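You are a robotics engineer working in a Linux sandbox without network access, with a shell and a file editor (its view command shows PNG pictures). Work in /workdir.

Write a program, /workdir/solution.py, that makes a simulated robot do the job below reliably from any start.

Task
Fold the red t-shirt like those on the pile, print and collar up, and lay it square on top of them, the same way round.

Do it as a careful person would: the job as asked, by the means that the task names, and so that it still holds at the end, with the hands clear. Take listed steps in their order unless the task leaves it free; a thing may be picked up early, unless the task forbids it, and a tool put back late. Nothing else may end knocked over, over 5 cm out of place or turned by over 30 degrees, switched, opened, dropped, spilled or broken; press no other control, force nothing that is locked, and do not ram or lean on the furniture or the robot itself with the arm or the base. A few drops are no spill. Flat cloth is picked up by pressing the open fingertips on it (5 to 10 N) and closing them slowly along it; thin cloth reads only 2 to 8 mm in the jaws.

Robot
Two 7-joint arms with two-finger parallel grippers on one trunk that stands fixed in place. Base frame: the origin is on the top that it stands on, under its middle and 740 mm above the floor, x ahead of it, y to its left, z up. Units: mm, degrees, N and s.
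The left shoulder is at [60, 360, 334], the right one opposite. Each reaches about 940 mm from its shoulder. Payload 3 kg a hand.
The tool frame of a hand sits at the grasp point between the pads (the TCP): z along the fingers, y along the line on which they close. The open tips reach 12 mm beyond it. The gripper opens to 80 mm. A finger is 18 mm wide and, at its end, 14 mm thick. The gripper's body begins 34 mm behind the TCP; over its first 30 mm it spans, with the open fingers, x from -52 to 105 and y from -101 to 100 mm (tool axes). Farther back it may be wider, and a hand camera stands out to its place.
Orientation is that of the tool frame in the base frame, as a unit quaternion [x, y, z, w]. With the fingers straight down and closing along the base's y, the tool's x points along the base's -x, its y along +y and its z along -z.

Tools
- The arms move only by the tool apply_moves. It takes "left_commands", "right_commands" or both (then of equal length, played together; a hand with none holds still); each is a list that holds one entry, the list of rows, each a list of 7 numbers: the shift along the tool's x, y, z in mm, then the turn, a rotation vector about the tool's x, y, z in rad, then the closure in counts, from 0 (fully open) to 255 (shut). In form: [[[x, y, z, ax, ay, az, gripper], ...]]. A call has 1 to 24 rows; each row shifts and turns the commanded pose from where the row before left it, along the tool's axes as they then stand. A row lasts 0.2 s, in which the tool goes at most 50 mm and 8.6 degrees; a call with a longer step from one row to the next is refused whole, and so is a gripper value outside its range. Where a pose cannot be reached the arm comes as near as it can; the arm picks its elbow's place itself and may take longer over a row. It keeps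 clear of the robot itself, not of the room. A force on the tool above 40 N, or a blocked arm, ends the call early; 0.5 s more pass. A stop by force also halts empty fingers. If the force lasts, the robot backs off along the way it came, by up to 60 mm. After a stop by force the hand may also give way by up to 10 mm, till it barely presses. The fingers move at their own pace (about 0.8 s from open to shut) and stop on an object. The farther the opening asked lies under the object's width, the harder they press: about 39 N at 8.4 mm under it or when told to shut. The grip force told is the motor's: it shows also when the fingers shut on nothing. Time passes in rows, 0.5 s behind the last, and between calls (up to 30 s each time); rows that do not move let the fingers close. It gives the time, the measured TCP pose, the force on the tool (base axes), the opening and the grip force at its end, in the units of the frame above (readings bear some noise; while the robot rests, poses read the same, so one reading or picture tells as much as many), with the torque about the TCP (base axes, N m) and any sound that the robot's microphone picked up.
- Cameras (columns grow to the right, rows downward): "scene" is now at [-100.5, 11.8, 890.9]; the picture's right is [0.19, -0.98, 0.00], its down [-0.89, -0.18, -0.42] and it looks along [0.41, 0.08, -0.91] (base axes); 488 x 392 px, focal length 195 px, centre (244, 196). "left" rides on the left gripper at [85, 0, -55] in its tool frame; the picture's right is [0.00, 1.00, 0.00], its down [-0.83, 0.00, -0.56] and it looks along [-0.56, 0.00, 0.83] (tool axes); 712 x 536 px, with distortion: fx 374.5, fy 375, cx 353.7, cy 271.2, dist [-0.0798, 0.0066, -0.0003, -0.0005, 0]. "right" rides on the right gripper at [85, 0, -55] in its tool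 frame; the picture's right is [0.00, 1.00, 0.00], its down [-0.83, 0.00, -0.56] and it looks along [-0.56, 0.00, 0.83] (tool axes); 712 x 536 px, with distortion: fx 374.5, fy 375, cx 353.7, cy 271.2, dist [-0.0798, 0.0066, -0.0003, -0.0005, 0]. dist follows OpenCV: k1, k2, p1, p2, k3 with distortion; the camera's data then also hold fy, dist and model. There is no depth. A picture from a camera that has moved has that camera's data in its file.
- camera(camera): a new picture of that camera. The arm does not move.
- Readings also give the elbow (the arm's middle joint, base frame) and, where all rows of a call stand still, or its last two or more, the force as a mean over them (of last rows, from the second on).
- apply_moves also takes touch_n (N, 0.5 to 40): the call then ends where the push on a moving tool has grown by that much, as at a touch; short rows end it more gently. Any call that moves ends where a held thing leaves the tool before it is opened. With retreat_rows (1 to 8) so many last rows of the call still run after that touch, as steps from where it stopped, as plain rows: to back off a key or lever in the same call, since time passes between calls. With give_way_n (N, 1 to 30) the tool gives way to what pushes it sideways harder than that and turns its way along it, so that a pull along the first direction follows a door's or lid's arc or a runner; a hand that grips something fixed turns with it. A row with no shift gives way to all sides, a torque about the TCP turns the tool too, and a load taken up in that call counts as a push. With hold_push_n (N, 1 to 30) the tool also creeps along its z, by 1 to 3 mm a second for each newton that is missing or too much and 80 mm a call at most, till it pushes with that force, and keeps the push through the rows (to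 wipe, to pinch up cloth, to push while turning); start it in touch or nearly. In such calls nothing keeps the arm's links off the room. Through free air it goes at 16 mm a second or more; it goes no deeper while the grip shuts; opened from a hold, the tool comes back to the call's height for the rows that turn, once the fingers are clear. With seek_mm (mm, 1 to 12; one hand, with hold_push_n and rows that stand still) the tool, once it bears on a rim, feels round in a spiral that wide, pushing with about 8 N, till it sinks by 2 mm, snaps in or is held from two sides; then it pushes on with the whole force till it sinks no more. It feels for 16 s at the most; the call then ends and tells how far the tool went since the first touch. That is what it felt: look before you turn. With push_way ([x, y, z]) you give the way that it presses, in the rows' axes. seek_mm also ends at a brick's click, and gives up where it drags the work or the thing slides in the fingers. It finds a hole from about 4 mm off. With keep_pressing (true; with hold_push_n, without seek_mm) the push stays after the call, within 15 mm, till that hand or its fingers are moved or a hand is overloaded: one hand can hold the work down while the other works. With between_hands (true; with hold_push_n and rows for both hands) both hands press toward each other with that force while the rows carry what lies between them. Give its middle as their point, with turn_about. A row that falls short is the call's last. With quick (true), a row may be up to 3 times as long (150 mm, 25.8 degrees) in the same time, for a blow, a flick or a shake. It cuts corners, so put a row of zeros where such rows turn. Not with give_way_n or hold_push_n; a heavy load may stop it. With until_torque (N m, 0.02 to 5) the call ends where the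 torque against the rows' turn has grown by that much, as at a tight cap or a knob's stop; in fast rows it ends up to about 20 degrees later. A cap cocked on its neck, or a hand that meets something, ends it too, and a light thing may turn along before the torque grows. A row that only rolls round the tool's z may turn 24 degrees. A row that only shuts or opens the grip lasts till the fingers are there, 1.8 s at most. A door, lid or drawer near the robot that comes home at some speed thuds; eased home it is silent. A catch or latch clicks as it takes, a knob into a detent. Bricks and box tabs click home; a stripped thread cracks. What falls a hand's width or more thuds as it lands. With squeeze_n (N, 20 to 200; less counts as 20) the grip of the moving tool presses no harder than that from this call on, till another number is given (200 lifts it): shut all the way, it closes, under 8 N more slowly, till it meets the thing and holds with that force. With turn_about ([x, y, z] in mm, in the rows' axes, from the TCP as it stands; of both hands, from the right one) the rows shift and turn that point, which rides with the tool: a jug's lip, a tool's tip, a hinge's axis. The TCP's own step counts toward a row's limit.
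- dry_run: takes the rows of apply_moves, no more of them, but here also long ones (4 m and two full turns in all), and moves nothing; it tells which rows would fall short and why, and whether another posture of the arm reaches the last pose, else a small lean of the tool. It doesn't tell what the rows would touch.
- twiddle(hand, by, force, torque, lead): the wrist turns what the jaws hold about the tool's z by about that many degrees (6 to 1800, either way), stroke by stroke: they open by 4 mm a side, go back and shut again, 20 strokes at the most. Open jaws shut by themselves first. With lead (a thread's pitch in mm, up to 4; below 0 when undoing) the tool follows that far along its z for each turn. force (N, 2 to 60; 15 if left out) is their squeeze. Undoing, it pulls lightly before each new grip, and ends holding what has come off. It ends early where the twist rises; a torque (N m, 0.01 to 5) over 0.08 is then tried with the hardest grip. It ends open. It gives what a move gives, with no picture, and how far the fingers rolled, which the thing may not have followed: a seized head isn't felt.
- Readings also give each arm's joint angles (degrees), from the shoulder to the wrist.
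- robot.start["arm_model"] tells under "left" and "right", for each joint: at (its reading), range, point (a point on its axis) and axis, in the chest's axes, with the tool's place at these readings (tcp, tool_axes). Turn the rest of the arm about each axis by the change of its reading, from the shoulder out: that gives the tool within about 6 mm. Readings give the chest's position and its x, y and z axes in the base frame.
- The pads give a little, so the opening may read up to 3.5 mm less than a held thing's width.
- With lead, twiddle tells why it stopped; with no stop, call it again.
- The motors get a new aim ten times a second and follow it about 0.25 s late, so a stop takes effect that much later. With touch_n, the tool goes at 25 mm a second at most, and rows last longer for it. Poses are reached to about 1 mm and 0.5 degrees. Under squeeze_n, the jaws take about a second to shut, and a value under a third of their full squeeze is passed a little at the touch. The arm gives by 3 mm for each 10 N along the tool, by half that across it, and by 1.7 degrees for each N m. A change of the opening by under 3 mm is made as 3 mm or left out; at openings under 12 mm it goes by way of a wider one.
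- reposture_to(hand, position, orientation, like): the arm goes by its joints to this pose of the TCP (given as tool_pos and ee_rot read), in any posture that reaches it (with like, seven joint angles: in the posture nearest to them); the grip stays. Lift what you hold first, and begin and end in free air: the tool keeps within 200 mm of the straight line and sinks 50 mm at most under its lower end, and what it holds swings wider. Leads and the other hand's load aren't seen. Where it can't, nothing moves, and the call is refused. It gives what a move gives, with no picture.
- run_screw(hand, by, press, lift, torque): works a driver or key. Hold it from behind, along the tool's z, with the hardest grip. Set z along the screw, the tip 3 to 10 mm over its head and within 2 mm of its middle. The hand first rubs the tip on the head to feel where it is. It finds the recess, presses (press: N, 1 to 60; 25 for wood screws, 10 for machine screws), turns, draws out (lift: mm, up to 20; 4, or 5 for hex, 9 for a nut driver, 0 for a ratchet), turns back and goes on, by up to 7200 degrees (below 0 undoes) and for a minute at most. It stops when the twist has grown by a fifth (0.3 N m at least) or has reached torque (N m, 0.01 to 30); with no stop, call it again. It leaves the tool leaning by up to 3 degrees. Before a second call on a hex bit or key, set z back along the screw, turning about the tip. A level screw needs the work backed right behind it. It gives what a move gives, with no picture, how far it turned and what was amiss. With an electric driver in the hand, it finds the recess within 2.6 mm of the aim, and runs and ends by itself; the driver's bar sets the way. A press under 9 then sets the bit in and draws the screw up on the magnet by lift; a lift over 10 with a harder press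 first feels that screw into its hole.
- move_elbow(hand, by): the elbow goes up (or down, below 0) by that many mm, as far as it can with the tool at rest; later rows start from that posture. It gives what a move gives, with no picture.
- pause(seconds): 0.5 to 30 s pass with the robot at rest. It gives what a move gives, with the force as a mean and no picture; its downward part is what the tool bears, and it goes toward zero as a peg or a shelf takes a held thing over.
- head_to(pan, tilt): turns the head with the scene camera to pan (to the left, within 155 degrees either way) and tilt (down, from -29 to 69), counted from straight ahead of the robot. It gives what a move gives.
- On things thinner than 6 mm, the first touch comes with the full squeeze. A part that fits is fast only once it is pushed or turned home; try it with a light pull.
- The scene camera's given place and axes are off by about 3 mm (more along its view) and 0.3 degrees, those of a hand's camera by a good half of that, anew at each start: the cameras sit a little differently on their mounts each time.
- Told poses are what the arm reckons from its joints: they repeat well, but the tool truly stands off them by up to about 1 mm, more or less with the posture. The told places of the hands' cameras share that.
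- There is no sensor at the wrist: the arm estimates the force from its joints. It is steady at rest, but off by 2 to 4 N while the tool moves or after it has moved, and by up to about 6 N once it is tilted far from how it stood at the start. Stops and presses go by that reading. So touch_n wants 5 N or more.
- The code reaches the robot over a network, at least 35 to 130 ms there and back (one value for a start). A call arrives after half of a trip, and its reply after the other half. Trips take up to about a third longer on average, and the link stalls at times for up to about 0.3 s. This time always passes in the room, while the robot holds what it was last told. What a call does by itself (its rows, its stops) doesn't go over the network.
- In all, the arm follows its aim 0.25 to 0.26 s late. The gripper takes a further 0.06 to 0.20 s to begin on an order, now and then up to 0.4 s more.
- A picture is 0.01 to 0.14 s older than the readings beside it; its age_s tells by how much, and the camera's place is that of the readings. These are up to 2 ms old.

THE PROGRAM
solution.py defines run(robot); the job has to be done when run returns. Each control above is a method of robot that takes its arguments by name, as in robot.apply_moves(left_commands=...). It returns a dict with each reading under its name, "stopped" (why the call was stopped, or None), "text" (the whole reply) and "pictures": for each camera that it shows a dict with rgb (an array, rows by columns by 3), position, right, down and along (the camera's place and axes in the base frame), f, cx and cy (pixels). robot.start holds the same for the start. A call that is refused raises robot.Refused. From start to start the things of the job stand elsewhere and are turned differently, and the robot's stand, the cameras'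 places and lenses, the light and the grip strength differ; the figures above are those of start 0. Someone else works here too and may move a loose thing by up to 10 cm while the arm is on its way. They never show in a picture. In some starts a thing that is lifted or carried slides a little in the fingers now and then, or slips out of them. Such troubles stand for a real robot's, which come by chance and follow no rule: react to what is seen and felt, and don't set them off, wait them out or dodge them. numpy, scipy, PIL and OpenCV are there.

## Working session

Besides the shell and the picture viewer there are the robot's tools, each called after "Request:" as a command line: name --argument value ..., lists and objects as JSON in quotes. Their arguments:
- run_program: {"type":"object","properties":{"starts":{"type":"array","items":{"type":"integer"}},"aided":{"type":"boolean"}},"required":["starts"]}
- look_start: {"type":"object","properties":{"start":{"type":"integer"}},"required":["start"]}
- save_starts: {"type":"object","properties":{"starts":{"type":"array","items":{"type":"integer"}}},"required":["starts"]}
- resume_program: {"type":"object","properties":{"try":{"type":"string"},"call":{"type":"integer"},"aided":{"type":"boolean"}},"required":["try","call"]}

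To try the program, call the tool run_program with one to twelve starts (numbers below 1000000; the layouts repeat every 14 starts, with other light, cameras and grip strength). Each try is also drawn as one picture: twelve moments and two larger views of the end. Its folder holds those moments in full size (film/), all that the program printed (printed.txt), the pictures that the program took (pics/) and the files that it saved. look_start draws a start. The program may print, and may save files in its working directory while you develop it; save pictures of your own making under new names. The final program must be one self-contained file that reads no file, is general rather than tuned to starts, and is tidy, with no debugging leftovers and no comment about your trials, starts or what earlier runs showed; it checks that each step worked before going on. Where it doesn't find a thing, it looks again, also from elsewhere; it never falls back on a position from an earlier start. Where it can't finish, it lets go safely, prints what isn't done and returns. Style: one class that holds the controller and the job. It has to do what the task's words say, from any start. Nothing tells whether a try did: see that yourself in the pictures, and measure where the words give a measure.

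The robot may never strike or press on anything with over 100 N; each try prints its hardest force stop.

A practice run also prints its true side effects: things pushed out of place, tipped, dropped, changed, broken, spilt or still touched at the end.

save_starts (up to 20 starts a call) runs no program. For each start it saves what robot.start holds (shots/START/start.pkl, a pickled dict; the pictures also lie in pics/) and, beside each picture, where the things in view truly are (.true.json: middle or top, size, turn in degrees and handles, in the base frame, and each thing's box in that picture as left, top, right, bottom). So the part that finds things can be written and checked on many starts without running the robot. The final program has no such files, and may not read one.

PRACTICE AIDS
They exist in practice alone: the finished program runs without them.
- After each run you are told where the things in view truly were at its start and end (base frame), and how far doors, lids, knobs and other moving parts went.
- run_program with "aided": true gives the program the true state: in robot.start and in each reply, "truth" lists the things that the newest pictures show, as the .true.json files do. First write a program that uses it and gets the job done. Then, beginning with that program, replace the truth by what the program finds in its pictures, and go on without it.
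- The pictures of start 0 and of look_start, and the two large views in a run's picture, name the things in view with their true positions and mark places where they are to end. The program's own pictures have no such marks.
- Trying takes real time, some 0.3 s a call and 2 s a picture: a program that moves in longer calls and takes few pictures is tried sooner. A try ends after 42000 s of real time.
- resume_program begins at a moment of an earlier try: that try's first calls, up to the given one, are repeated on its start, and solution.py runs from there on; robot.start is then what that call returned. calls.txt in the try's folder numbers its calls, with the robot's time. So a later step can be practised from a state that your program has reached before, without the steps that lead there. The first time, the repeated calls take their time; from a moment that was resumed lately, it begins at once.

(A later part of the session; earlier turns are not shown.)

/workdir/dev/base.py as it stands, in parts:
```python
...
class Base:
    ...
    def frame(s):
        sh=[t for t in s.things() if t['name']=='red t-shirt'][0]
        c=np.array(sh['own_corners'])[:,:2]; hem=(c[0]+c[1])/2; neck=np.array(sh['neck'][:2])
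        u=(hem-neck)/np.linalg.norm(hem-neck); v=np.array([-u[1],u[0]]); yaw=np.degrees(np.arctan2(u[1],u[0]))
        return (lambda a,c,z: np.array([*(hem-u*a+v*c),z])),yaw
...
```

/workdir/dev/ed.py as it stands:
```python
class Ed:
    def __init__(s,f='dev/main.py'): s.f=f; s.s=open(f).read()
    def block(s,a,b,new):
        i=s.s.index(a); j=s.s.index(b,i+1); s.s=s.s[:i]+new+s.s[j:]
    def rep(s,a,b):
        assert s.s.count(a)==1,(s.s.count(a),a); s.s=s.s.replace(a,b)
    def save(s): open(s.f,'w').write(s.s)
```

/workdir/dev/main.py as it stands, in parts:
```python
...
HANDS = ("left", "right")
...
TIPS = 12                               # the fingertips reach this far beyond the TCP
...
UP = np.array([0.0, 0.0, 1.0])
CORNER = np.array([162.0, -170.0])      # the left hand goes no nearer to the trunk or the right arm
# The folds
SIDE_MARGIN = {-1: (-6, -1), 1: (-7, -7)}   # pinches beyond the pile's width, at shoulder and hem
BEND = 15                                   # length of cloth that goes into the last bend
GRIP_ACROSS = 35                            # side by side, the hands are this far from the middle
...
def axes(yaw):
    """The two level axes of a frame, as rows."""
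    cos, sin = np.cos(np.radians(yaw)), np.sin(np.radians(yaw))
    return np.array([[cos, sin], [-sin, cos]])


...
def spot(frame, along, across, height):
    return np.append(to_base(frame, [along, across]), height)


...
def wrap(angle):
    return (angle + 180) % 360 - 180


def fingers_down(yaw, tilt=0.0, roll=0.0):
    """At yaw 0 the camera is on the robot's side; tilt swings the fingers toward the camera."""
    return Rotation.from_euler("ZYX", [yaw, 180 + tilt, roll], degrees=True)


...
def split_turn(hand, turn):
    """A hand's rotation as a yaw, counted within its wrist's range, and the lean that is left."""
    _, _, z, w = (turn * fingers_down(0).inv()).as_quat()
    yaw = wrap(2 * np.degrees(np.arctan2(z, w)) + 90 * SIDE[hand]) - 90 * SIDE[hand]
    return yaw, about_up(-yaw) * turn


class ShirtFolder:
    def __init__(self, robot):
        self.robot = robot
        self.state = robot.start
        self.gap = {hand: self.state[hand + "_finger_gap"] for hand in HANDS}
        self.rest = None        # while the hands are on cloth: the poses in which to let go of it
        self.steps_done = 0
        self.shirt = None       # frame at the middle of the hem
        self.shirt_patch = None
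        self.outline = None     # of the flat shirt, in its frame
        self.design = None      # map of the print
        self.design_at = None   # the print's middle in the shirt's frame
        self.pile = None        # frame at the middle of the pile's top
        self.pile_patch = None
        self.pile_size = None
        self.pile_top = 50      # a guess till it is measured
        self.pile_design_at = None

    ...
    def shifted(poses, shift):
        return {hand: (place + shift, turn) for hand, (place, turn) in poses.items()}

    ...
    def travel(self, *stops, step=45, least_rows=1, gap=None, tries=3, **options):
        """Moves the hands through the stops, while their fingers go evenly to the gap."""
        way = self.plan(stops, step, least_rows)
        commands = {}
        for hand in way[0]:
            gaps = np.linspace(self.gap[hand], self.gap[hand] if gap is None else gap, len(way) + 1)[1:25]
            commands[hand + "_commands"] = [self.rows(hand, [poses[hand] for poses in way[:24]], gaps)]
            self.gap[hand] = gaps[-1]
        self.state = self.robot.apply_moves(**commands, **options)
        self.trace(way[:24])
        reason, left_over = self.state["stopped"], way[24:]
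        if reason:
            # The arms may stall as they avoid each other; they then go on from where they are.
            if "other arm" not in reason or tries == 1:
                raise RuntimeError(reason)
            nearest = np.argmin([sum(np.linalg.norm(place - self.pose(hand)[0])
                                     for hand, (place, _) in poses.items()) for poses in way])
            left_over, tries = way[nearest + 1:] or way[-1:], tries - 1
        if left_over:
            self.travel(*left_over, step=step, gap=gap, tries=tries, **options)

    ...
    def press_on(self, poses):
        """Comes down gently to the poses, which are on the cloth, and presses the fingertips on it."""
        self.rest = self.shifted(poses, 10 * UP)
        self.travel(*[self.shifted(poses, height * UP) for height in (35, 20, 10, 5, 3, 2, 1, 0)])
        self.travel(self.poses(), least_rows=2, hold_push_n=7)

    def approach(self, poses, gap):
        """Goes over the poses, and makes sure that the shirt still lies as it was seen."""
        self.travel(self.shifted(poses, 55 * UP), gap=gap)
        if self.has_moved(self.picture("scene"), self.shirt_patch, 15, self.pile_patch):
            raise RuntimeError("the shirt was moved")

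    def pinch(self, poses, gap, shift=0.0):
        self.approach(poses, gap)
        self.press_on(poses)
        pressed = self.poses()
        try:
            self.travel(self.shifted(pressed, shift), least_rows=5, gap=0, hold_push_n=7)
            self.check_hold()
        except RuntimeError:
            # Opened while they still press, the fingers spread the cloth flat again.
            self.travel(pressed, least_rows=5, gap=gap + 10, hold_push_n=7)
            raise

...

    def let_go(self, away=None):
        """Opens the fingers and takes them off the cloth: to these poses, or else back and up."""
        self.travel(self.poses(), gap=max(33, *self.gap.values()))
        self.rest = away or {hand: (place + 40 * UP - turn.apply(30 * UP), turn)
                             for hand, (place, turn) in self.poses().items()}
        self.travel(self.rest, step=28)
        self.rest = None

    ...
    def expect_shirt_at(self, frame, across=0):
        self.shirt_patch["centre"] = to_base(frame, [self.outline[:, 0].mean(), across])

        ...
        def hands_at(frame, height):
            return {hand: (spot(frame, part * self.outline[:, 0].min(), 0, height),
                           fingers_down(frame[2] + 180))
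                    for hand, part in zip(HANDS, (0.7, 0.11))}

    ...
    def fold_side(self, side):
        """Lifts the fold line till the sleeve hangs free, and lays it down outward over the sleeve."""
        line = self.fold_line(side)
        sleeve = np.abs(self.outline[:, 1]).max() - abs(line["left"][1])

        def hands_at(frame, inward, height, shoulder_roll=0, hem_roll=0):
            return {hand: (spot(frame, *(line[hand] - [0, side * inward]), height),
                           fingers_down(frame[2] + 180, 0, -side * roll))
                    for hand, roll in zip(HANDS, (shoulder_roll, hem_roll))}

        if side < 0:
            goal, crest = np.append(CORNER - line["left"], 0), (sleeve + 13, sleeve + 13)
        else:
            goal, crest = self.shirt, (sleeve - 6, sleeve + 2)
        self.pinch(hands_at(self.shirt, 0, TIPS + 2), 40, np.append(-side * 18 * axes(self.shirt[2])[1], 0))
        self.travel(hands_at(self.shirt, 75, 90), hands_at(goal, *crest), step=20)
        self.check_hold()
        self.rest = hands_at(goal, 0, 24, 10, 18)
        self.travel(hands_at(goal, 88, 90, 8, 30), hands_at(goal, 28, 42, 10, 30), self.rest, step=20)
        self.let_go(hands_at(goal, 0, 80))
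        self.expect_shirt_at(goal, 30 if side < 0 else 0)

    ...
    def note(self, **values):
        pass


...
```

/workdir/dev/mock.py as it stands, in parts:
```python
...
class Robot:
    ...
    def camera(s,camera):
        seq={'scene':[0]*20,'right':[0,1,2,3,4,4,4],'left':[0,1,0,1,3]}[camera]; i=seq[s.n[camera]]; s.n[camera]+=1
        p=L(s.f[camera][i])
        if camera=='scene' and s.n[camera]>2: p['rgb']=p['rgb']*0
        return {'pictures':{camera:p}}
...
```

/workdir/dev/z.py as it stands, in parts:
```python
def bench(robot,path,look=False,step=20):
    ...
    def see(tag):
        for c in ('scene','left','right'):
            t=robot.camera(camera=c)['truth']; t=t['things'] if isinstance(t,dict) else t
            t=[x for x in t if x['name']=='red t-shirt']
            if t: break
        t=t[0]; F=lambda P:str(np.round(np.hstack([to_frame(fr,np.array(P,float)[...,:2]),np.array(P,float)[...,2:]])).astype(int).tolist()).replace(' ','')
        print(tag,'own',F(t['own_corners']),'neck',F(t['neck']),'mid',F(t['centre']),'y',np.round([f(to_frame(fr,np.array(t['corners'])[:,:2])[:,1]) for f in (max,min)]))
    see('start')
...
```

View /tmp/v.png

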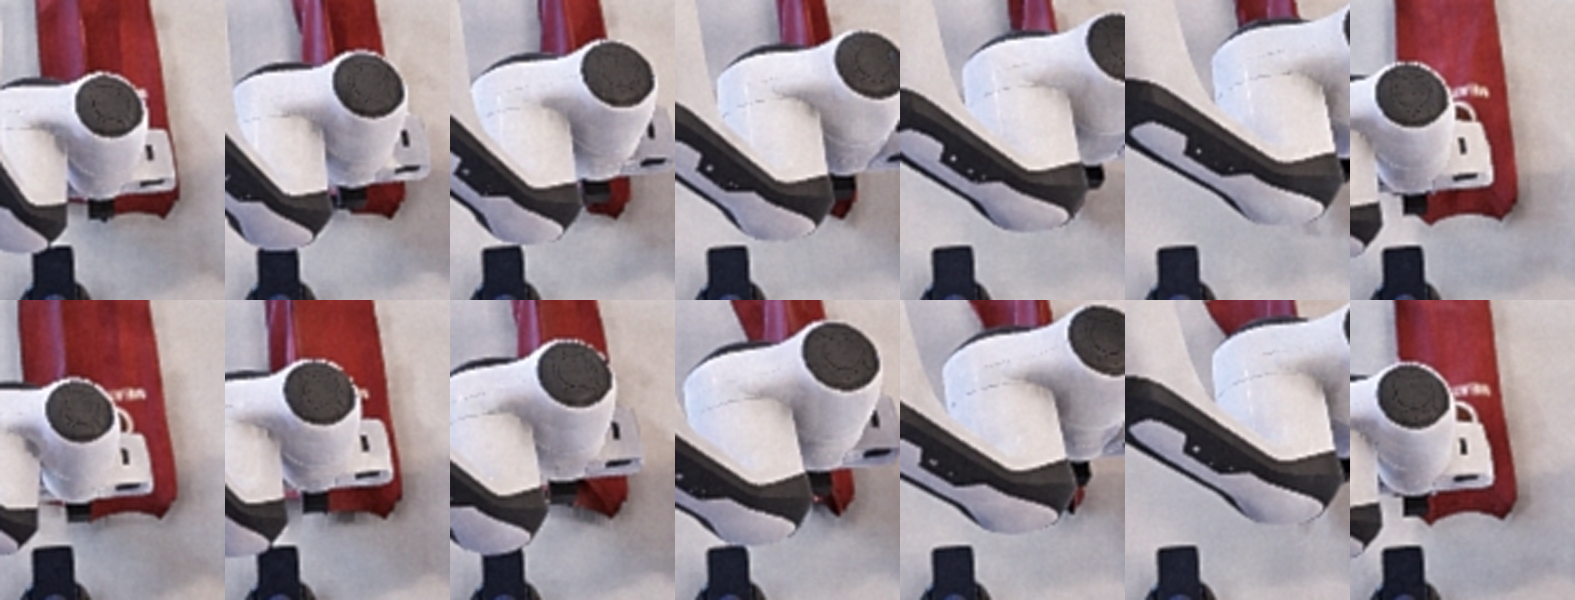

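```bash
cd /workdir && sed -i "s/for c in ('scene','left','right'):/for c in ('right','scene','left'):/; s/print(tag,'own'/print(tag,'hands',F([s.pose(h)[0] for h in HANDS]),[s.state[h+'_finger_gap'] for h in HANDS],'own'/" dev/z.py && cat dev/main.py dev/z.py > solution.py; echo "def run(robot): bench(robot,[(18,45),(30,80),(55,115),(85,145),(120,163),(161,169),(125,130,4,15),(88,90,8,30)],True)" >> solution.py
```

```text
(no output)
```

Request:
resume_program --try "046_start5606" --call 44 --aided true

```text
start 5606: the program ran to its end; ended at 86 s after 21 calls; force stops 0; side effects: none; picture: runs/059_start5606/film.png
truly, at the start (base frame, mm): red t-shirt middle [314.0, 23.0, 2.0], its own corners (two of the hem, then the upper outer ends) [[549.0, -139.0, 2.0], [542.0, 194.0, 2.0], [194.0, 273.0, 3.0], [205.0, -232.0, 3.0]], the middle of its top edge [111.0, 19.0, 2.0], 100% lying open; folded red t-shirt middle [371.0, 461.0, 52.0], turned 87.0 degrees; folded red t-shirt middle [367.0, 469.0, 31.0], turned 88.0 degrees; folded red t-shirt middle [362.0, 465.0, 10.0], turned 86.0 degrees
truly, at the end (base frame, mm): red t-shirt middle [329.0, -97.0, 9.0], its own corners (two of the hem, then the upper outer ends) [[566.0, -106.0, 2.0], [545.0, -86.0, 2.0], [214.0, -112.0, 5.0], [224.0, -13.0, 2.0]], the middle of its top edge [137.0, -94.0, 2.0], 48% lying open
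start hands [[-409,67,15],[-25,67,15]] [3.3, 2.2] own [[0,-22,2],[-2,131,8],[-354,218,3],[-342,64,1]] neck [-432,-2,2] mid [-232,25,5] y [218. -85.]
(18, 45) hands [[-409,67,42],[-26,65,41]] [3.0, 1.9] own [[-1,-23,2],[-4,131,12],[-353,214,2],[-342,65,1]] neck [-432,-1,3] mid [-232,24,7] y [214. -86.]
(30, 80) hands [[-409,55,81],[-25,55,81]] [3.0, 1.9] own [[-3,-20,2],[-9,88,10],[-350,176,3],[-342,66,1]] neck [-433,-2,18] mid [-233,15,17] y [176. -84.]
(55, 115) hands [[-410,28,115],[-26,30,115]] [3.0, 1.9] own [[-3,-20,2],[-11,59,35],[-355,124,1],[-342,66,1]] neck [-433,-12,36] mid [-234,1,29] y [124. -79.]
(85, 145) hands [[-409,0,145],[-24,0,144]] [3.0, 1.9] own [[-4,-19,2],[-18,16,59],[-354,80,4],[-341,65,4]] neck [-431,-27,59] mid [-237,-13,42] y [ 80. -78.]
(120, 163) hands [[-409,-35,162],[-25,-35,163]] [3.0, 1.9] own [[-4,-19,2],[-20,-18,79],[-351,40,22],[-339,37,22]] neck [-430,-49,72] mid [-237,-34,52] y [ 52. -78.]
(161, 169) hands [[-409,-76,169],[-25,-76,169]] [3.0, 1.9] own [[-4,-20,2],[-21,-54,86],[-353,-31,11],[-342,66,4]] neck [-430,-78,78] mid [-238,-60,55] y [  66. -106.]
(125, 130, 4, 15) hands [[-410,-41,130],[-25,-40,130]] [3.0, 1.9] own [[-4,-20,2],[-21,-50,45],[-352,-33,5],[-342,66,3]] neck [-430,-44,40] mid [-238,-50,35] y [  66. -117.]
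(88, 90, 8, 30) hands [[-409,-3,91],[-25,-3,90]] [3.0, 1.9] own [[-4,-20,2],[-35,-35,16],[-352,-33,5],[-342,66,4]] neck [-422,-18,3] mid [-238,-39,21] y [  66. -102.]
end hands [[-409,85,80],[-25,85,80]] [32.9, 32.9] own [[-3,-11,2],[-23,10,2],[-355,-10,5],[-343,89,2]] neck [-431,10,2] mid [-239,3,9] y [ 96. -81.]
```

```bash
cd /workdir && cat > dev/rv.py <<'E'
import cv2,glob,numpy as np,sys
fs=sorted(glob.glob(f'runs/{sys.argv[1]}_*/pics/*{sys.argv[2]}.png'))[-int(sys.argv[3]):]
ims=[cv2.resize((255*(cv2.imread(f)/255)**.7).astype(np.uint8),None,fx=.45,fy=.45,interpolation=cv2.INTER_AREA) for f in fs]
while len(ims)%5: ims.append(ims[0]*0)
cv2.imwrite('/tmp/v.png',np.vstack([np.hstack(ims[i:i+5]) for i in range(0,len(ims),5)]))
E
python3 dev/rv.py 059 right 10
```

```text
(no output)
```

View /tmp/v.png

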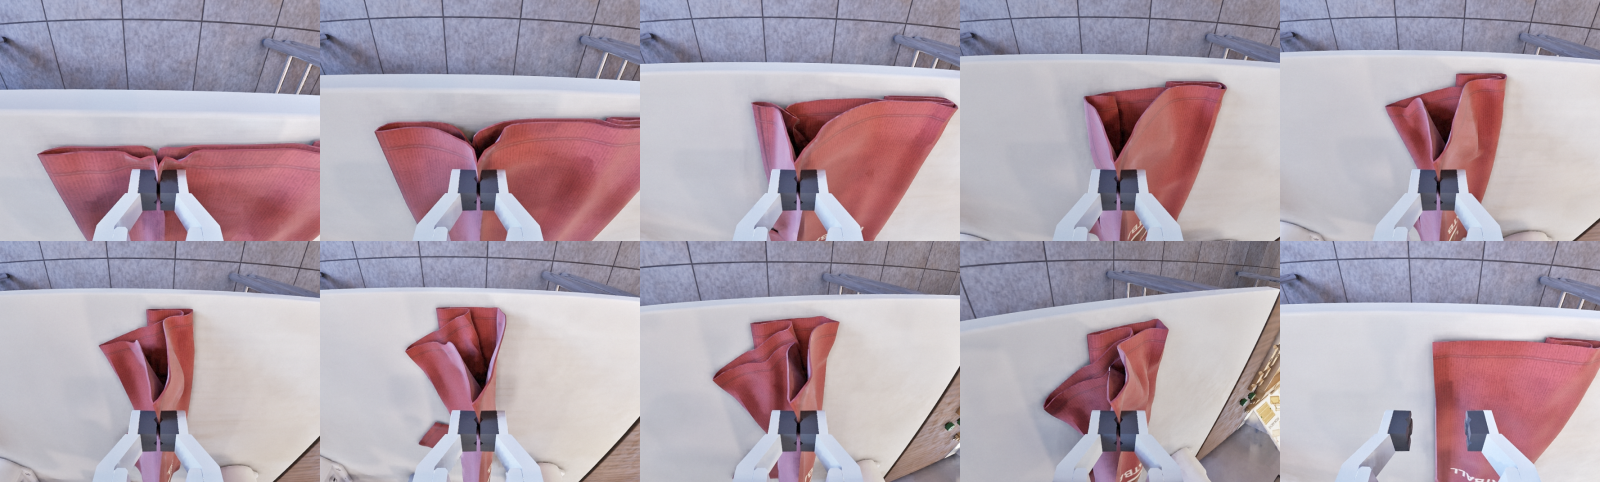

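```bash
cd /workdir && python3 - <<'E'
import glob,re,collections,numpy as np
H=collections.defaultdict(list); low=[]
for d in sorted(glob.glob('runs/0[12][0-9]_*')+glob.glob('runs/03[67]_*')):
    if int(d[5:8])<18: continue
    L=[l for l in open(d+'/printed.txt').read().splitlines() if l.startswith('[')]
    G=lambda l:[float(g) for g in re.findall(r' g([\d.]+)',l)]
    for i,l in enumerate(L[:-1]):
        if ' pinch:' in l and len(G(l))==2 and max(G(l))<15 and 'fold_side' in L[i+1]:
            y=eval(re.search(r'l: (\[.*?\])',l).group(1))[1]; k=1 if y<-100 else 2
            z=[eval(x)[2] for x in re.findall(r'[lr]: (\[.*?\])',l)]
            for j,h in enumerate('lr'):
                H[k,h].append((G(l)[j],G(L[i+1])[j],G(L[i-1])[j]))
                if G(L[i+1])[j]<2.8: low.append((d[5:],k,h,G(L[i-1])[j],G(l)[j],G(L[i+1])[j],z[j],re.findall(r' F(\[.*?\])',l)[j]))
for k,v in H.items():
    v=np.array(v); print(k,len(v),'pinch',np.percentile(v[:,0],[0,5,25,50,95]),'lift',np.percentile(v[:,1],[0,5,25,50,95]),'open',np.percentile(v[:,2],[0,5,50,95,100]),'corr',np.corrcoef(v[:,1],v[:,2])[0,1].round(2))
for x in low: print(*x)
E
grep -h -E "travel|:7[0-9][0-9] " runs/036_start2/printed.txt runs/036_start1/printed.txt runs/036_start8/printed.txt | grep -o -E " g[0-2]\.[0-9]" | head; grep -h -o -E " g[01]\.[0-9]" runs/036*/printed.txt | sort | uniq -c
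```

```text
(2, 'l') 149 pinch [2.9 3.2 3.5 3.8 4.3] lift [2.9 3.1 3.5 3.7 4.2] open [30.8 38.6 39.9 40.4 41.1] corr 0.26
(2, 'r') 149 pinch [2.4 3.1 3.4 3.6 4.6] lift [2.4 3.1 3.4 3.6 4.3] open [37.4 38.4 39.9 40.3 40.6] corr 0.18
(1, 'l') 6 pinch [3.8   3.825 3.9   3.95  4.275] lift [3.4   3.5   3.825 3.95  4.275] open [39.9   39.925 40.05  40.3   40.3  ] corr 0.78
(1, 'r') 6 pinch [3.1   3.275 3.825 4.05  4.65 ] lift [3.1   3.175 3.4   3.65  4.275] open [39.8   39.825 40.    40.3   40.3  ] corr 0.7
026_start209 2 r 39.2 2.4 2.4 15 [-2,2,7]
036_start10 2 r 38.7 2.7 2.7 14 [-3,3,8]
037_start9 2 r 38.9 2.6 2.6 15 [-2,0,7]
     19  g0.0
```

Request:
resume_program --try "046_start5611" --call 42 --aided true

```text
start 5611: the program ran to its end; ended at 83 s after 21 calls; force stops 0; side effects: none; picture: runs/060_start5611/film.png
truly, at the start (base frame, mm): red t-shirt middle [322.0, -65.0, 2.0], its own corners (two of the hem, then the upper outer ends) [[576.0, -194.0, 2.0], [525.0, 135.0, 2.0], [170.0, 167.0, 3.0], [248.0, -332.0, 3.0]], the middle of its top edge [122.0, -96.0, 2.0], 100% lying open; folded red t-shirt middle [438.0, 259.0, 52.0], turned 87.0 degrees; folded red t-shirt middle [435.0, 268.0, 31.0], turned 88.0 degrees; folded red t-shirt middle [430.0, 264.0, 10.0], turned 86.0 degrees
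truly, at the end (base frame, mm): red t-shirt middle [329.0, -99.0, 10.0], its own corners (two of the hem, then the upper outer ends) [[566.0, -114.0, 2.0], [546.0, -85.0, 2.0], [217.0, -120.0, 4.0], [222.0, -20.0, 1.0]], the middle of its top edge [138.0, -90.0, 2.0], 48% lying open; folded red t-shirt middle [438.0, 259.0, 52.0], turned 87.0 degrees; folded red t-shirt middle [435.0, 268.0, 31.0], turned 88.0 degrees; folded red t-shirt middle [430.0, 264.0, 10.0], turned 86.0 degrees
start hands [[-410,65,14],[-25,67,15]] [4.2, 2.3] own [[1,-24,2],[-4,134,10],[-357,221,3],[-344,59,1]] neck [-432,-3,2] mid [-232,24,5] y [221. -87.]
(18, 45) hands [[-410,65,42],[-26,65,41]] [3.9, 2.3] own [[0,-25,2],[-7,131,6],[-355,215,3],[-344,59,1]] neck [-431,1,2] mid [-232,23,7] y [215. -85.]
(30, 80) hands [[-410,53,80],[-25,56,81]] [4.2, 2.3] own [[-2,-22,2],[-11,96,10],[-349,181,3],[-344,60,1]] neck [-431,3,19] mid [-233,14,17] y [181. -82.]
(55, 115) hands [[-410,28,115],[-25,30,115]] [4.2, 2.3] own [[-4,-20,2],[-15,59,35],[-355,124,1],[-344,60,1]] neck [-432,-6,41] mid [-235,0,30] y [124. -82.]
(85, 145) hands [[-409,-2,145],[-25,0,144]] [4.2, 2.3] own [[-5,-20,2],[-18,8,59],[-354,79,5],[-342,56,12]] neck [-432,-23,66] mid [-237,-16,44] y [ 58. -83.]
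(120, 163) hands [[-409,-37,163],[-24,-36,163]] [4.2, 2.3] own [[-5,-20,2],[-18,-23,78],[-355,41,18],[-341,28,28]] neck [-432,-47,81] mid [-238,-35,54] y [ 48. -75.]
(161, 169) hands [[-410,-78,169],[-25,-75,170]] [4.2, 2.3] own [[-5,-20,2],[-19,-58,86],[-354,-35,12],[-344,60,3]] neck [-433,-80,87] mid [-239,-62,57] y [  60. -100.]
(125, 130, 4, 15) hands [[-409,-42,130],[-25,-40,129]] [4.2, 2.3] own [[-5,-20,2],[-23,-51,46],[-352,-37,5],[-344,60,3]] neck [-432,-51,48] mid [-239,-52,35] y [  60. -109.]
(88, 90, 8, 30) hands [[-412,-5,90],[-25,-3,91]] [3.9, 2.3] own [[-5,-20,2],[-33,-42,21],[-352,-37,5],[-344,60,3]] neck [-429,-28,11] mid [-239,-42,22] y [   3. -109.]
end hands [[-410,83,80],[-25,85,79]] [33.0, 33.3] own [[-2,-17,2],[-22,12,2],[-351,-24,4],[-346,76,1]] neck [-430,6,2] mid [-239,-3,10] y [ 91. -77.]
```

```bash
cd /workdir && sed -n 36,45p runs/046_start5611/calls.txt | tr '\n' ';'
```

```text
36 60.8 s reposture_to;37 60.8 s camera;38 63.9 s apply_moves;39 64.0 s camera;40 66.2 s apply_moves;41 67.2 s apply_moves;42 68.8 s apply_moves;43 71.8 s apply_moves;44 74.8 s apply_moves;45 75.9 s apply_moves;
```

```bash
cd /workdir && cat > dev/z2.py <<'E'

def bench2(robot,trials):
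    s=ShirtFolder(robot); s.gap={h:40 for h in HANDS}
    ShirtFolder.trace=lambda *a:None
    P=s.poses(); yaw=np.mean([wrap(split_turn(h,P[h][1])[0]-180) for h in HANDS])
    base={h:np.append(P[h][0][:2],yaw) for h in HANDS}
    for gap,force,da,dc in trials:
        poses={h:(spot(base[h],da*k,dc*k,14),fingers_down(yaw+180)) for k,h in enumerate(HANDS)}
        s.travel(s.shifted(poses,55*UP),gap=gap)
        s.travel(*[s.shifted(poses,k*UP) for k in (35,20,10,5,3,2,1,0)])
        s.travel(s.poses(),least_rows=2,hold_push_n=force)
        a=[(s.state[h+'_finger_gap'],s.state[h+'_tool_pos'][2],s.state[h+'_ft_force'][2]) for h in HANDS]
        pressed=s.poses(); t=s.state['time']
        s.travel(s.shifted(pressed,np.append(-(gap/2-2)*axes(yaw)[1],0)),least_rows=5,gap=0,hold_push_n=force)
        b=[(s.state[h+'_finger_gap'],s.state[h+'_tool_pos'][2],s.state[h+'_grip_force']) for h in HANDS]
        print((gap,force,da,dc),a,b,round(s.state['time']-t,1)); robot.camera(camera='right')
        s.travel(pressed,least_rows=5,gap=gap+10,hold_push_n=7)
        s.travel(s.shifted(poses,55*UP)); robot.camera(camera='right')
E
cat dev/main.py dev/z2.py > solution.py; echo "def run(robot): bench2(robot,[(40,7,0,0)]*3+[(40,7,-8,0),(40,9.5,0,0)])" >> solution.py
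```

```text
(no output)
```

Request:
resume_program --try "046_start5606" --call 41

```text
start 5606: the program ran to its end; ended at 110 s after 40 calls; force stops 0; side effects: none; picture: runs/061_start5606/film.png
truly, at the start (base frame, mm): red t-shirt middle [314.0, 23.0, 2.0], its own corners (two of the hem, then the upper outer ends) [[549.0, -139.0, 2.0], [542.0, 194.0, 2.0], [194.0, 273.0, 3.0], [205.0, -232.0, 3.0]], the middle of its top edge [111.0, 19.0, 2.0], 100% lying open; folded red t-shirt middle [371.0, 461.0, 52.0], turned 87.0 degrees; folded red t-shirt middle [367.0, 469.0, 31.0], turned 88.0 degrees; folded red t-shirt middle [362.0, 465.0, 10.0], turned 86.0 degrees
truly, at the end (base frame, mm): red t-shirt middle [337.0, -73.0, 4.0], its own corners (two of the hem, then the upper outer ends) [[569.0, -115.0, 2.0], [557.0, 64.0, 11.0], [212.0, 131.0, 1.0], [225.0, -42.0, 1.0]], the middle of its top edge [138.0, -111.0, 2.0], 75% lying open
(40, 7, 0, 0) [(38.9, 14.4, 6.1), (38.5, 15.3, 7.4)] [(3.0, 14.7, 44.8), (3.0, 15.5, 12.5)] 2.1
(40, 7, 0, 0) [(40.0, 14.8, 7.6), (40.0, 15.1, 7.3)] [(4.1, 14.9, 15.2), (3.3, 15.4, 11.4)] 1.6
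(40, 7, 0, 0) [(40.0, 14.6, 5.2), (39.6, 15.3, 7.0)] [(3.3, 14.5, 19.7), (3.0, 15.3, 44.8)] 1.7
(40, 7, -8, 0) [(40.3, 14.6, 5.8), (40.3, 15.4, 6.6)] [(4.1, 14.8, 15.1), (3.7, 15.5, 10.8)] 1.6
(40, 9.5, 0, 0) [(39.6, 14.7, 6.4), (40.3, 15.2, 7.0)] [(3.0, 14.9, 45.0), (3.3, 15.2, 44.9)] 1.7
```

Request:
resume_program --try "046_start5611" --call 39

```text
start 5611: the program ran to its end; ended at 108 s after 40 calls; force stops 0; side effects: none; picture: runs/062_start5611/film.png
truly, at the start (base frame, mm): red t-shirt middle [322.0, -65.0, 2.0], its own corners (two of the hem, then the upper outer ends) [[576.0, -194.0, 2.0], [525.0, 135.0, 2.0], [170.0, 167.0, 3.0], [248.0, -332.0, 3.0]], the middle of its top edge [122.0, -96.0, 2.0], 100% lying open; folded red t-shirt middle [438.0, 259.0, 52.0], turned 87.0 degrees; folded red t-shirt middle [435.0, 268.0, 31.0], turned 88.0 degrees; folded red t-shirt middle [430.0, 264.0, 10.0], turned 86.0 degrees
truly, at the end (base frame, mm): red t-shirt middle [338.0, -73.0, 4.0], its own corners (two of the hem, then the upper outer ends) [[570.0, -125.0, 2.0], [564.0, 54.0, 12.0], [223.0, 138.0, 1.0], [225.0, -41.0, 1.0]], the middle of its top edge [138.0, -103.0, 2.0], 76% lying open; folded red t-shirt middle [438.0, 259.0, 52.0], turned 87.0 degrees; folded red t-shirt middle [430.0, 264.0, 10.0], turned 86.0 degrees; folded red t-shirt middle [435.0, 268.0, 31.0], turned 88.0 degrees
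(40, 7, 0, 0) [(39.0, 14.4, 6.6), (38.5, 14.8, 6.7)] [(3.4, 14.5, 22.9), (2.9, 14.8, 5.2)] 1.7
(40, 7, 0, 0) [(40.3, 14.6, 7.1), (39.8, 14.8, 6.7)] [(3.6, 14.3, 23.2), (3.4, 14.9, 23.1)] 1.9
(40, 7, 0, 0) [(39.8, 14.4, 5.5), (40.0, 15.0, 6.4)] [(3.9, 14.4, 8.7), (3.9, 14.9, 7.1)] 1.6
(40, 7, -8, 0) [(39.5, 14.2, 6.1), (40.0, 14.8, 6.4)] [(3.4, 14.5, 22.6), (3.6, 14.9, 8.2)] 1.8
(40, 9.5, 0, 0) [(40.3, 14.2, 5.3), (39.5, 14.4, 9.4)] [(4.2, 14.2, 6.5), (3.4, 14.5, 18.5)] 1.6
```

```bash
cd /workdir && python3 dev/rv.py 061 right 10
```

```text
(no output)
```

View /tmp/v.png

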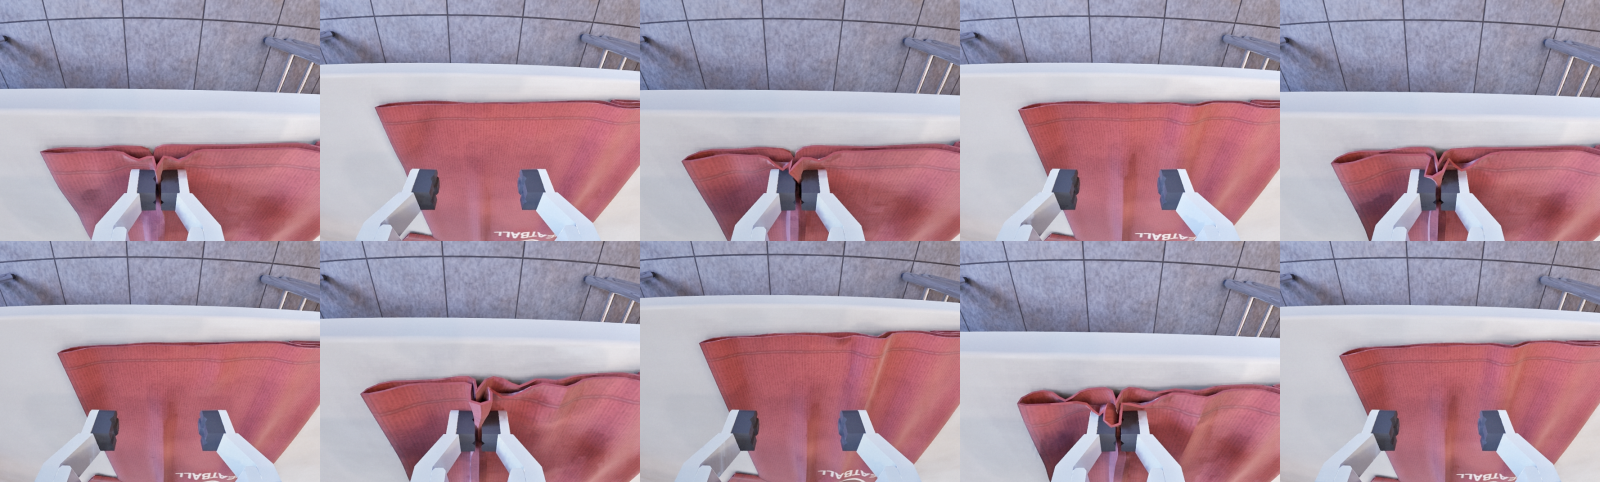

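```bash
cd /workdir && sed -i "s/print(tag,'hands',F(\[s.pose(h)\[0\] for h in HANDS\]),/print(tag,/" dev/z.py && cat dev/main.py dev/z.py > solution.py; echo "def run(robot): bench(robot,[(18,48),(75,100),(161,169)])" >> solution.py
```

```text
(no output)
```

Request:
resume_program --try "046_start5606" --call 44 --aided true

```text
start 5606: the program ran to its end; ended at 80 s after 7 calls; force stops 0; side effects: none; picture: runs/063_start5606/film.png
truly, at the start (base frame, mm): red t-shirt middle [314.0, 23.0, 2.0], its own corners (two of the hem, then the upper outer ends) [[549.0, -139.0, 2.0], [542.0, 194.0, 2.0], [194.0, 273.0, 3.0], [205.0, -232.0, 3.0]], the middle of its top edge [111.0, 19.0, 2.0], 100% lying open; folded red t-shirt middle [371.0, 461.0, 52.0], turned 87.0 degrees; folded red t-shirt middle [367.0, 469.0, 31.0], turned 88.0 degrees; folded red t-shirt middle [362.0, 465.0, 10.0], turned 86.0 degrees
truly, at the end (base frame, mm): red t-shirt middle [330.0, -98.0, 9.0], its own corners (two of the hem, then the upper outer ends) [[565.0, -110.0, 2.0], [548.0, -83.0, 2.0], [216.0, -126.0, 5.0], [224.0, -16.0, 3.0]], the middle of its top edge [136.0, -94.0, 2.0], 49% lying open
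start [3.3, 2.2] own [[0,-22,2],[-2,131,8],[-354,218,3],[-342,64,1]] neck [-432,-2,2] mid [-232,25,5] y [218. -85.]
crest [3.0, 1.9] own [[-5,-20,2],[-15,-80,80],[-351,-46,7],[-341,64,7]] neck [-431,-77,76] mid [-238,-61,54] y [ 64. -85.]
end [32.9, 32.9] own [[-4,-15,2],[-20,13,2],[-353,-24,5],[-343,86,3]] neck [-432,10,2] mid [-238,2,9] y [ 97. -82.]
```

Request:
resume_program --try "046_start2808" --call 44 --aided true

```text
start 2808: the program ran to its end; ended at 83 s after 7 calls; force stops 0; side effects: none; picture: runs/064_start2808/film.png
truly, at the start (base frame, mm): red t-shirt middle [289.0, -25.0, 2.0], its own corners (two of the hem, then the upper outer ends) [[523.0, -188.0, 2.0], [518.0, 145.0, 2.0], [170.0, 225.0, 3.0], [178.0, -279.0, 3.0]], the middle of its top edge [86.0, -28.0, 2.0], 100% lying open; folded red t-shirt middle [337.0, 457.0, 52.0], turned 82.0 degrees; folded red t-shirt middle [335.0, 469.0, 31.0], turned 83.0 degrees; folded red t-shirt middle [329.0, 466.0, 10.0], turned 80.0 degrees
truly, at the end (base frame, mm): red t-shirt middle [338.0, -89.0, 7.0], its own corners (two of the hem, then the upper outer ends) [[569.0, -112.0, 2.0], [567.0, -74.0, 1.0], [221.0, -121.0, 5.0], [230.0, -11.0, 1.0]], the middle of its top edge [141.0, -92.0, 2.0], 50% lying open
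start [3.2, 3.5] own [[1,-27,2],[0,131,6],[-352,220,3],[-336,71,1]] neck [-432,1,2] mid [-232,25,5] y [220. -88.]
crest [3.2, 3.5] own [[1,-28,2],[-3,-55,91],[-348,-37,8],[-337,71,4]] neck [-430,-70,75] mid [-231,-64,64] y [  71. -108.]
end [33.3, 33.3] own [[0,-16,2],[-2,23,1],[-348,-20,5],[-338,90,1]] neck [-428,10,2] mid [-231,10,7] y [ 97. -83.]
```

```bash
cd /workdir && cp dev/main.py dev/main_046.py && python3 - <<'E'
import sys; sys.path.insert(0,'dev')
from ed import Ed
e=Ed()
e.rep("SIDE_MARGIN = {-1: (-6, -1), 1: (-7, -7)}   # pinches beyond the pile's width, at shoulder and hem\n",
"SIDE_MARGIN = {-1: (-3, -1), 1: (-7, -7)}   # pinches beyond the pile's width, at shoulder and hem\n"
"SIDE_GAP = np.array([40, 48])               # cloth that these pinches gather\n"
"BOTH_LAYERS = 2.8                           # jaws that hold the front and the back read this at least\n")
e.rep('''        """Moves the hands through the stops, while their fingers go evenly to the gap."""''',
'''        """Moves the hands through the stops, while their fingers go evenly to the gap, or each to its own."""''')
e.rep('''            gaps = np.linspace(self.gap[hand], self.gap[hand] if gap is None else gap, len(way) + 1)[1:25]
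''','''            last_gap = self.gap[hand] if gap is None else np.broadcast_to(gap, 2)[HANDS.index(hand)]
            gaps = np.linspace(self.gap[hand], last_gap, len(way) + 1)[1:25]
''')
e.block("    def pinch(self","    def let_go",'''    def pinch(self, poses, gap, toward=0.0):
        """Gathers the cloth between the fingers; toward one of them, which stays, if its side is given."""
        self.approach(poses, gap)
        self.press_on(poses)
        pressed = self.poses()
        try:
            self.travel({hand: (place + (self.gap[hand] / 2 - 2) * toward, turn)
                         for hand, (place, turn) in pressed.items()}, least_rows=5, gap=0, hold_push_n=7)
            self.state = self.robot.pause(seconds=0.5)
            self.note(gaps=[self.state[hand + "_finger_gap"] for hand in HANDS])
            self.check_hold(self.least_pinch)
        except RuntimeError:
            # Opened while they still press, the fingers spread the cloth flat again.
            self.travel(pressed, least_rows=5, gap=gap + 10, hold_push_n=7)
            self.least_pinch *= 0.95    # in case this shirt is thinner
            raise

    def check_hold(self, least=1.0):
        for hand in HANDS:
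            if self.state[hand + "_finger_gap"] < least:
                raise RuntimeError(f"the {hand} hand holds too little cloth")

''')
e.rep("        self.steps_done = 0\n","        self.least_pinch = BOTH_LAYERS\n        self.steps_done = 0\n")
e.block("        def hands_at(frame, inward, height, shoulder_roll","        self.expect_shirt_at(goal, 30",'''        def hands_at(frame, inward, height, roll=0):
            """Each number holds for both hands; a pair is for the shoulder and the hem."""
            return {hand: (spot(frame, *(line[hand] - [0, side * inward]), height),
                           fingers_down(frame[2] + 180, 0, -side * roll))
                    for hand, inward, roll in zip(HANDS, np.broadcast_to(inward, 2), np.broadcast_to(roll, 2))}

        if side < 0:
            goal, crest = np.append(CORNER - line["left"], 0), (sleeve + 13, sleeve + 13)
        else:
            goal, crest = self.shirt, (sleeve - 6, sleeve + 2)
        self.pinch(hands_at(self.shirt, 0, TIPS + 2), SIDE_GAP, np.append(-side * axes(self.shirt[2])[1], 0))
        # Straight up at first, lest the cloth roll up a sleeve that already lies under it.
        self.travel(self.shifted(self.poses(), 33 * UP), hands_at(self.shirt, 75, 95), hands_at(goal, *crest),
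                    step=20)
        self.check_hold()
        self.rest = hands_at(goal, (0, 4), 24, (10, 18))
        self.travel(hands_at(goal, 88, 90, (8, 30)), hands_at(goal, (28, 32), 42, (10, 30)), self.rest, step=20)
        self.let_go(hands_at(goal, 0, 80))
''')
e.save()
E
cat dev/main.py dev/hooks.py > solution.py; python3 dev/mock.py | grep -v -E "^\[|NOTE|^\s*$" | tail -3
```

```text
Traceback (most recent call last):
  File "/workdir/dev/mock.py", line 32, in <module>
    os.chdir('/tmp'); runpy.run_path('/workdir/solution.py')['run'](Robot())
                      ~~~~~~~~~~~~~~~~~~~~~~~~~~~~~~~~~~~~~~~~~~~~~^^^^^^^^^
  File "/workdir/solution.py", line 753, in run
    try: ShirtFolder(robot).run()
         ~~~~~~~~~~~~~~~~~~~~~~^^
  File "/workdir/solution.py", line 698, in run
    self.fold_and_stack()
    ~~~~~~~~~~~~~~~~~~~^^
  File "/workdir/solution.py", line 689, in fold_and_stack
    self.attempt(self.next_step)
    ~~~~~~~~~~~~^^^^^^^^^^^^^^^^
  File "/workdir/solution.py", line 678, in attempt
    step()
    ~~~~^^
  File "/workdir/solution.py", line 750, in _next2
    def _next2(s): _dump(s); _next(s)
                             ~~~~~^^^
  File "/workdir/solution.py", line 674, in next_step
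    self.fold_side(-1)
    ~~~~~~~~~~~~~~^^^^
  File "/workdir/solution.py", line 581, in fold_side
    self.pinch(hands_at(self.shirt, 0, TIPS + 2), SIDE_GAP, np.append(-side * axes(self.shirt[2])[1], 0))
    ~~~~~~~~~~^^^^^^^^^^^^^^^^^^^^^^^^^^^^^^^^^^^^^^^^^^^^^^^^^^^^^^^^^^^^^^^^^^^^^^^^^^^^^^^^^^^^^^^^^^^
  File "/workdir/solution.py", line 218, in pinch
    self.state = self.robot.pause(seconds=0.5)
                 ^^^^^^^^^^^^^^^^
AttributeError: 'Robot' object has no attribute 'pause'
```

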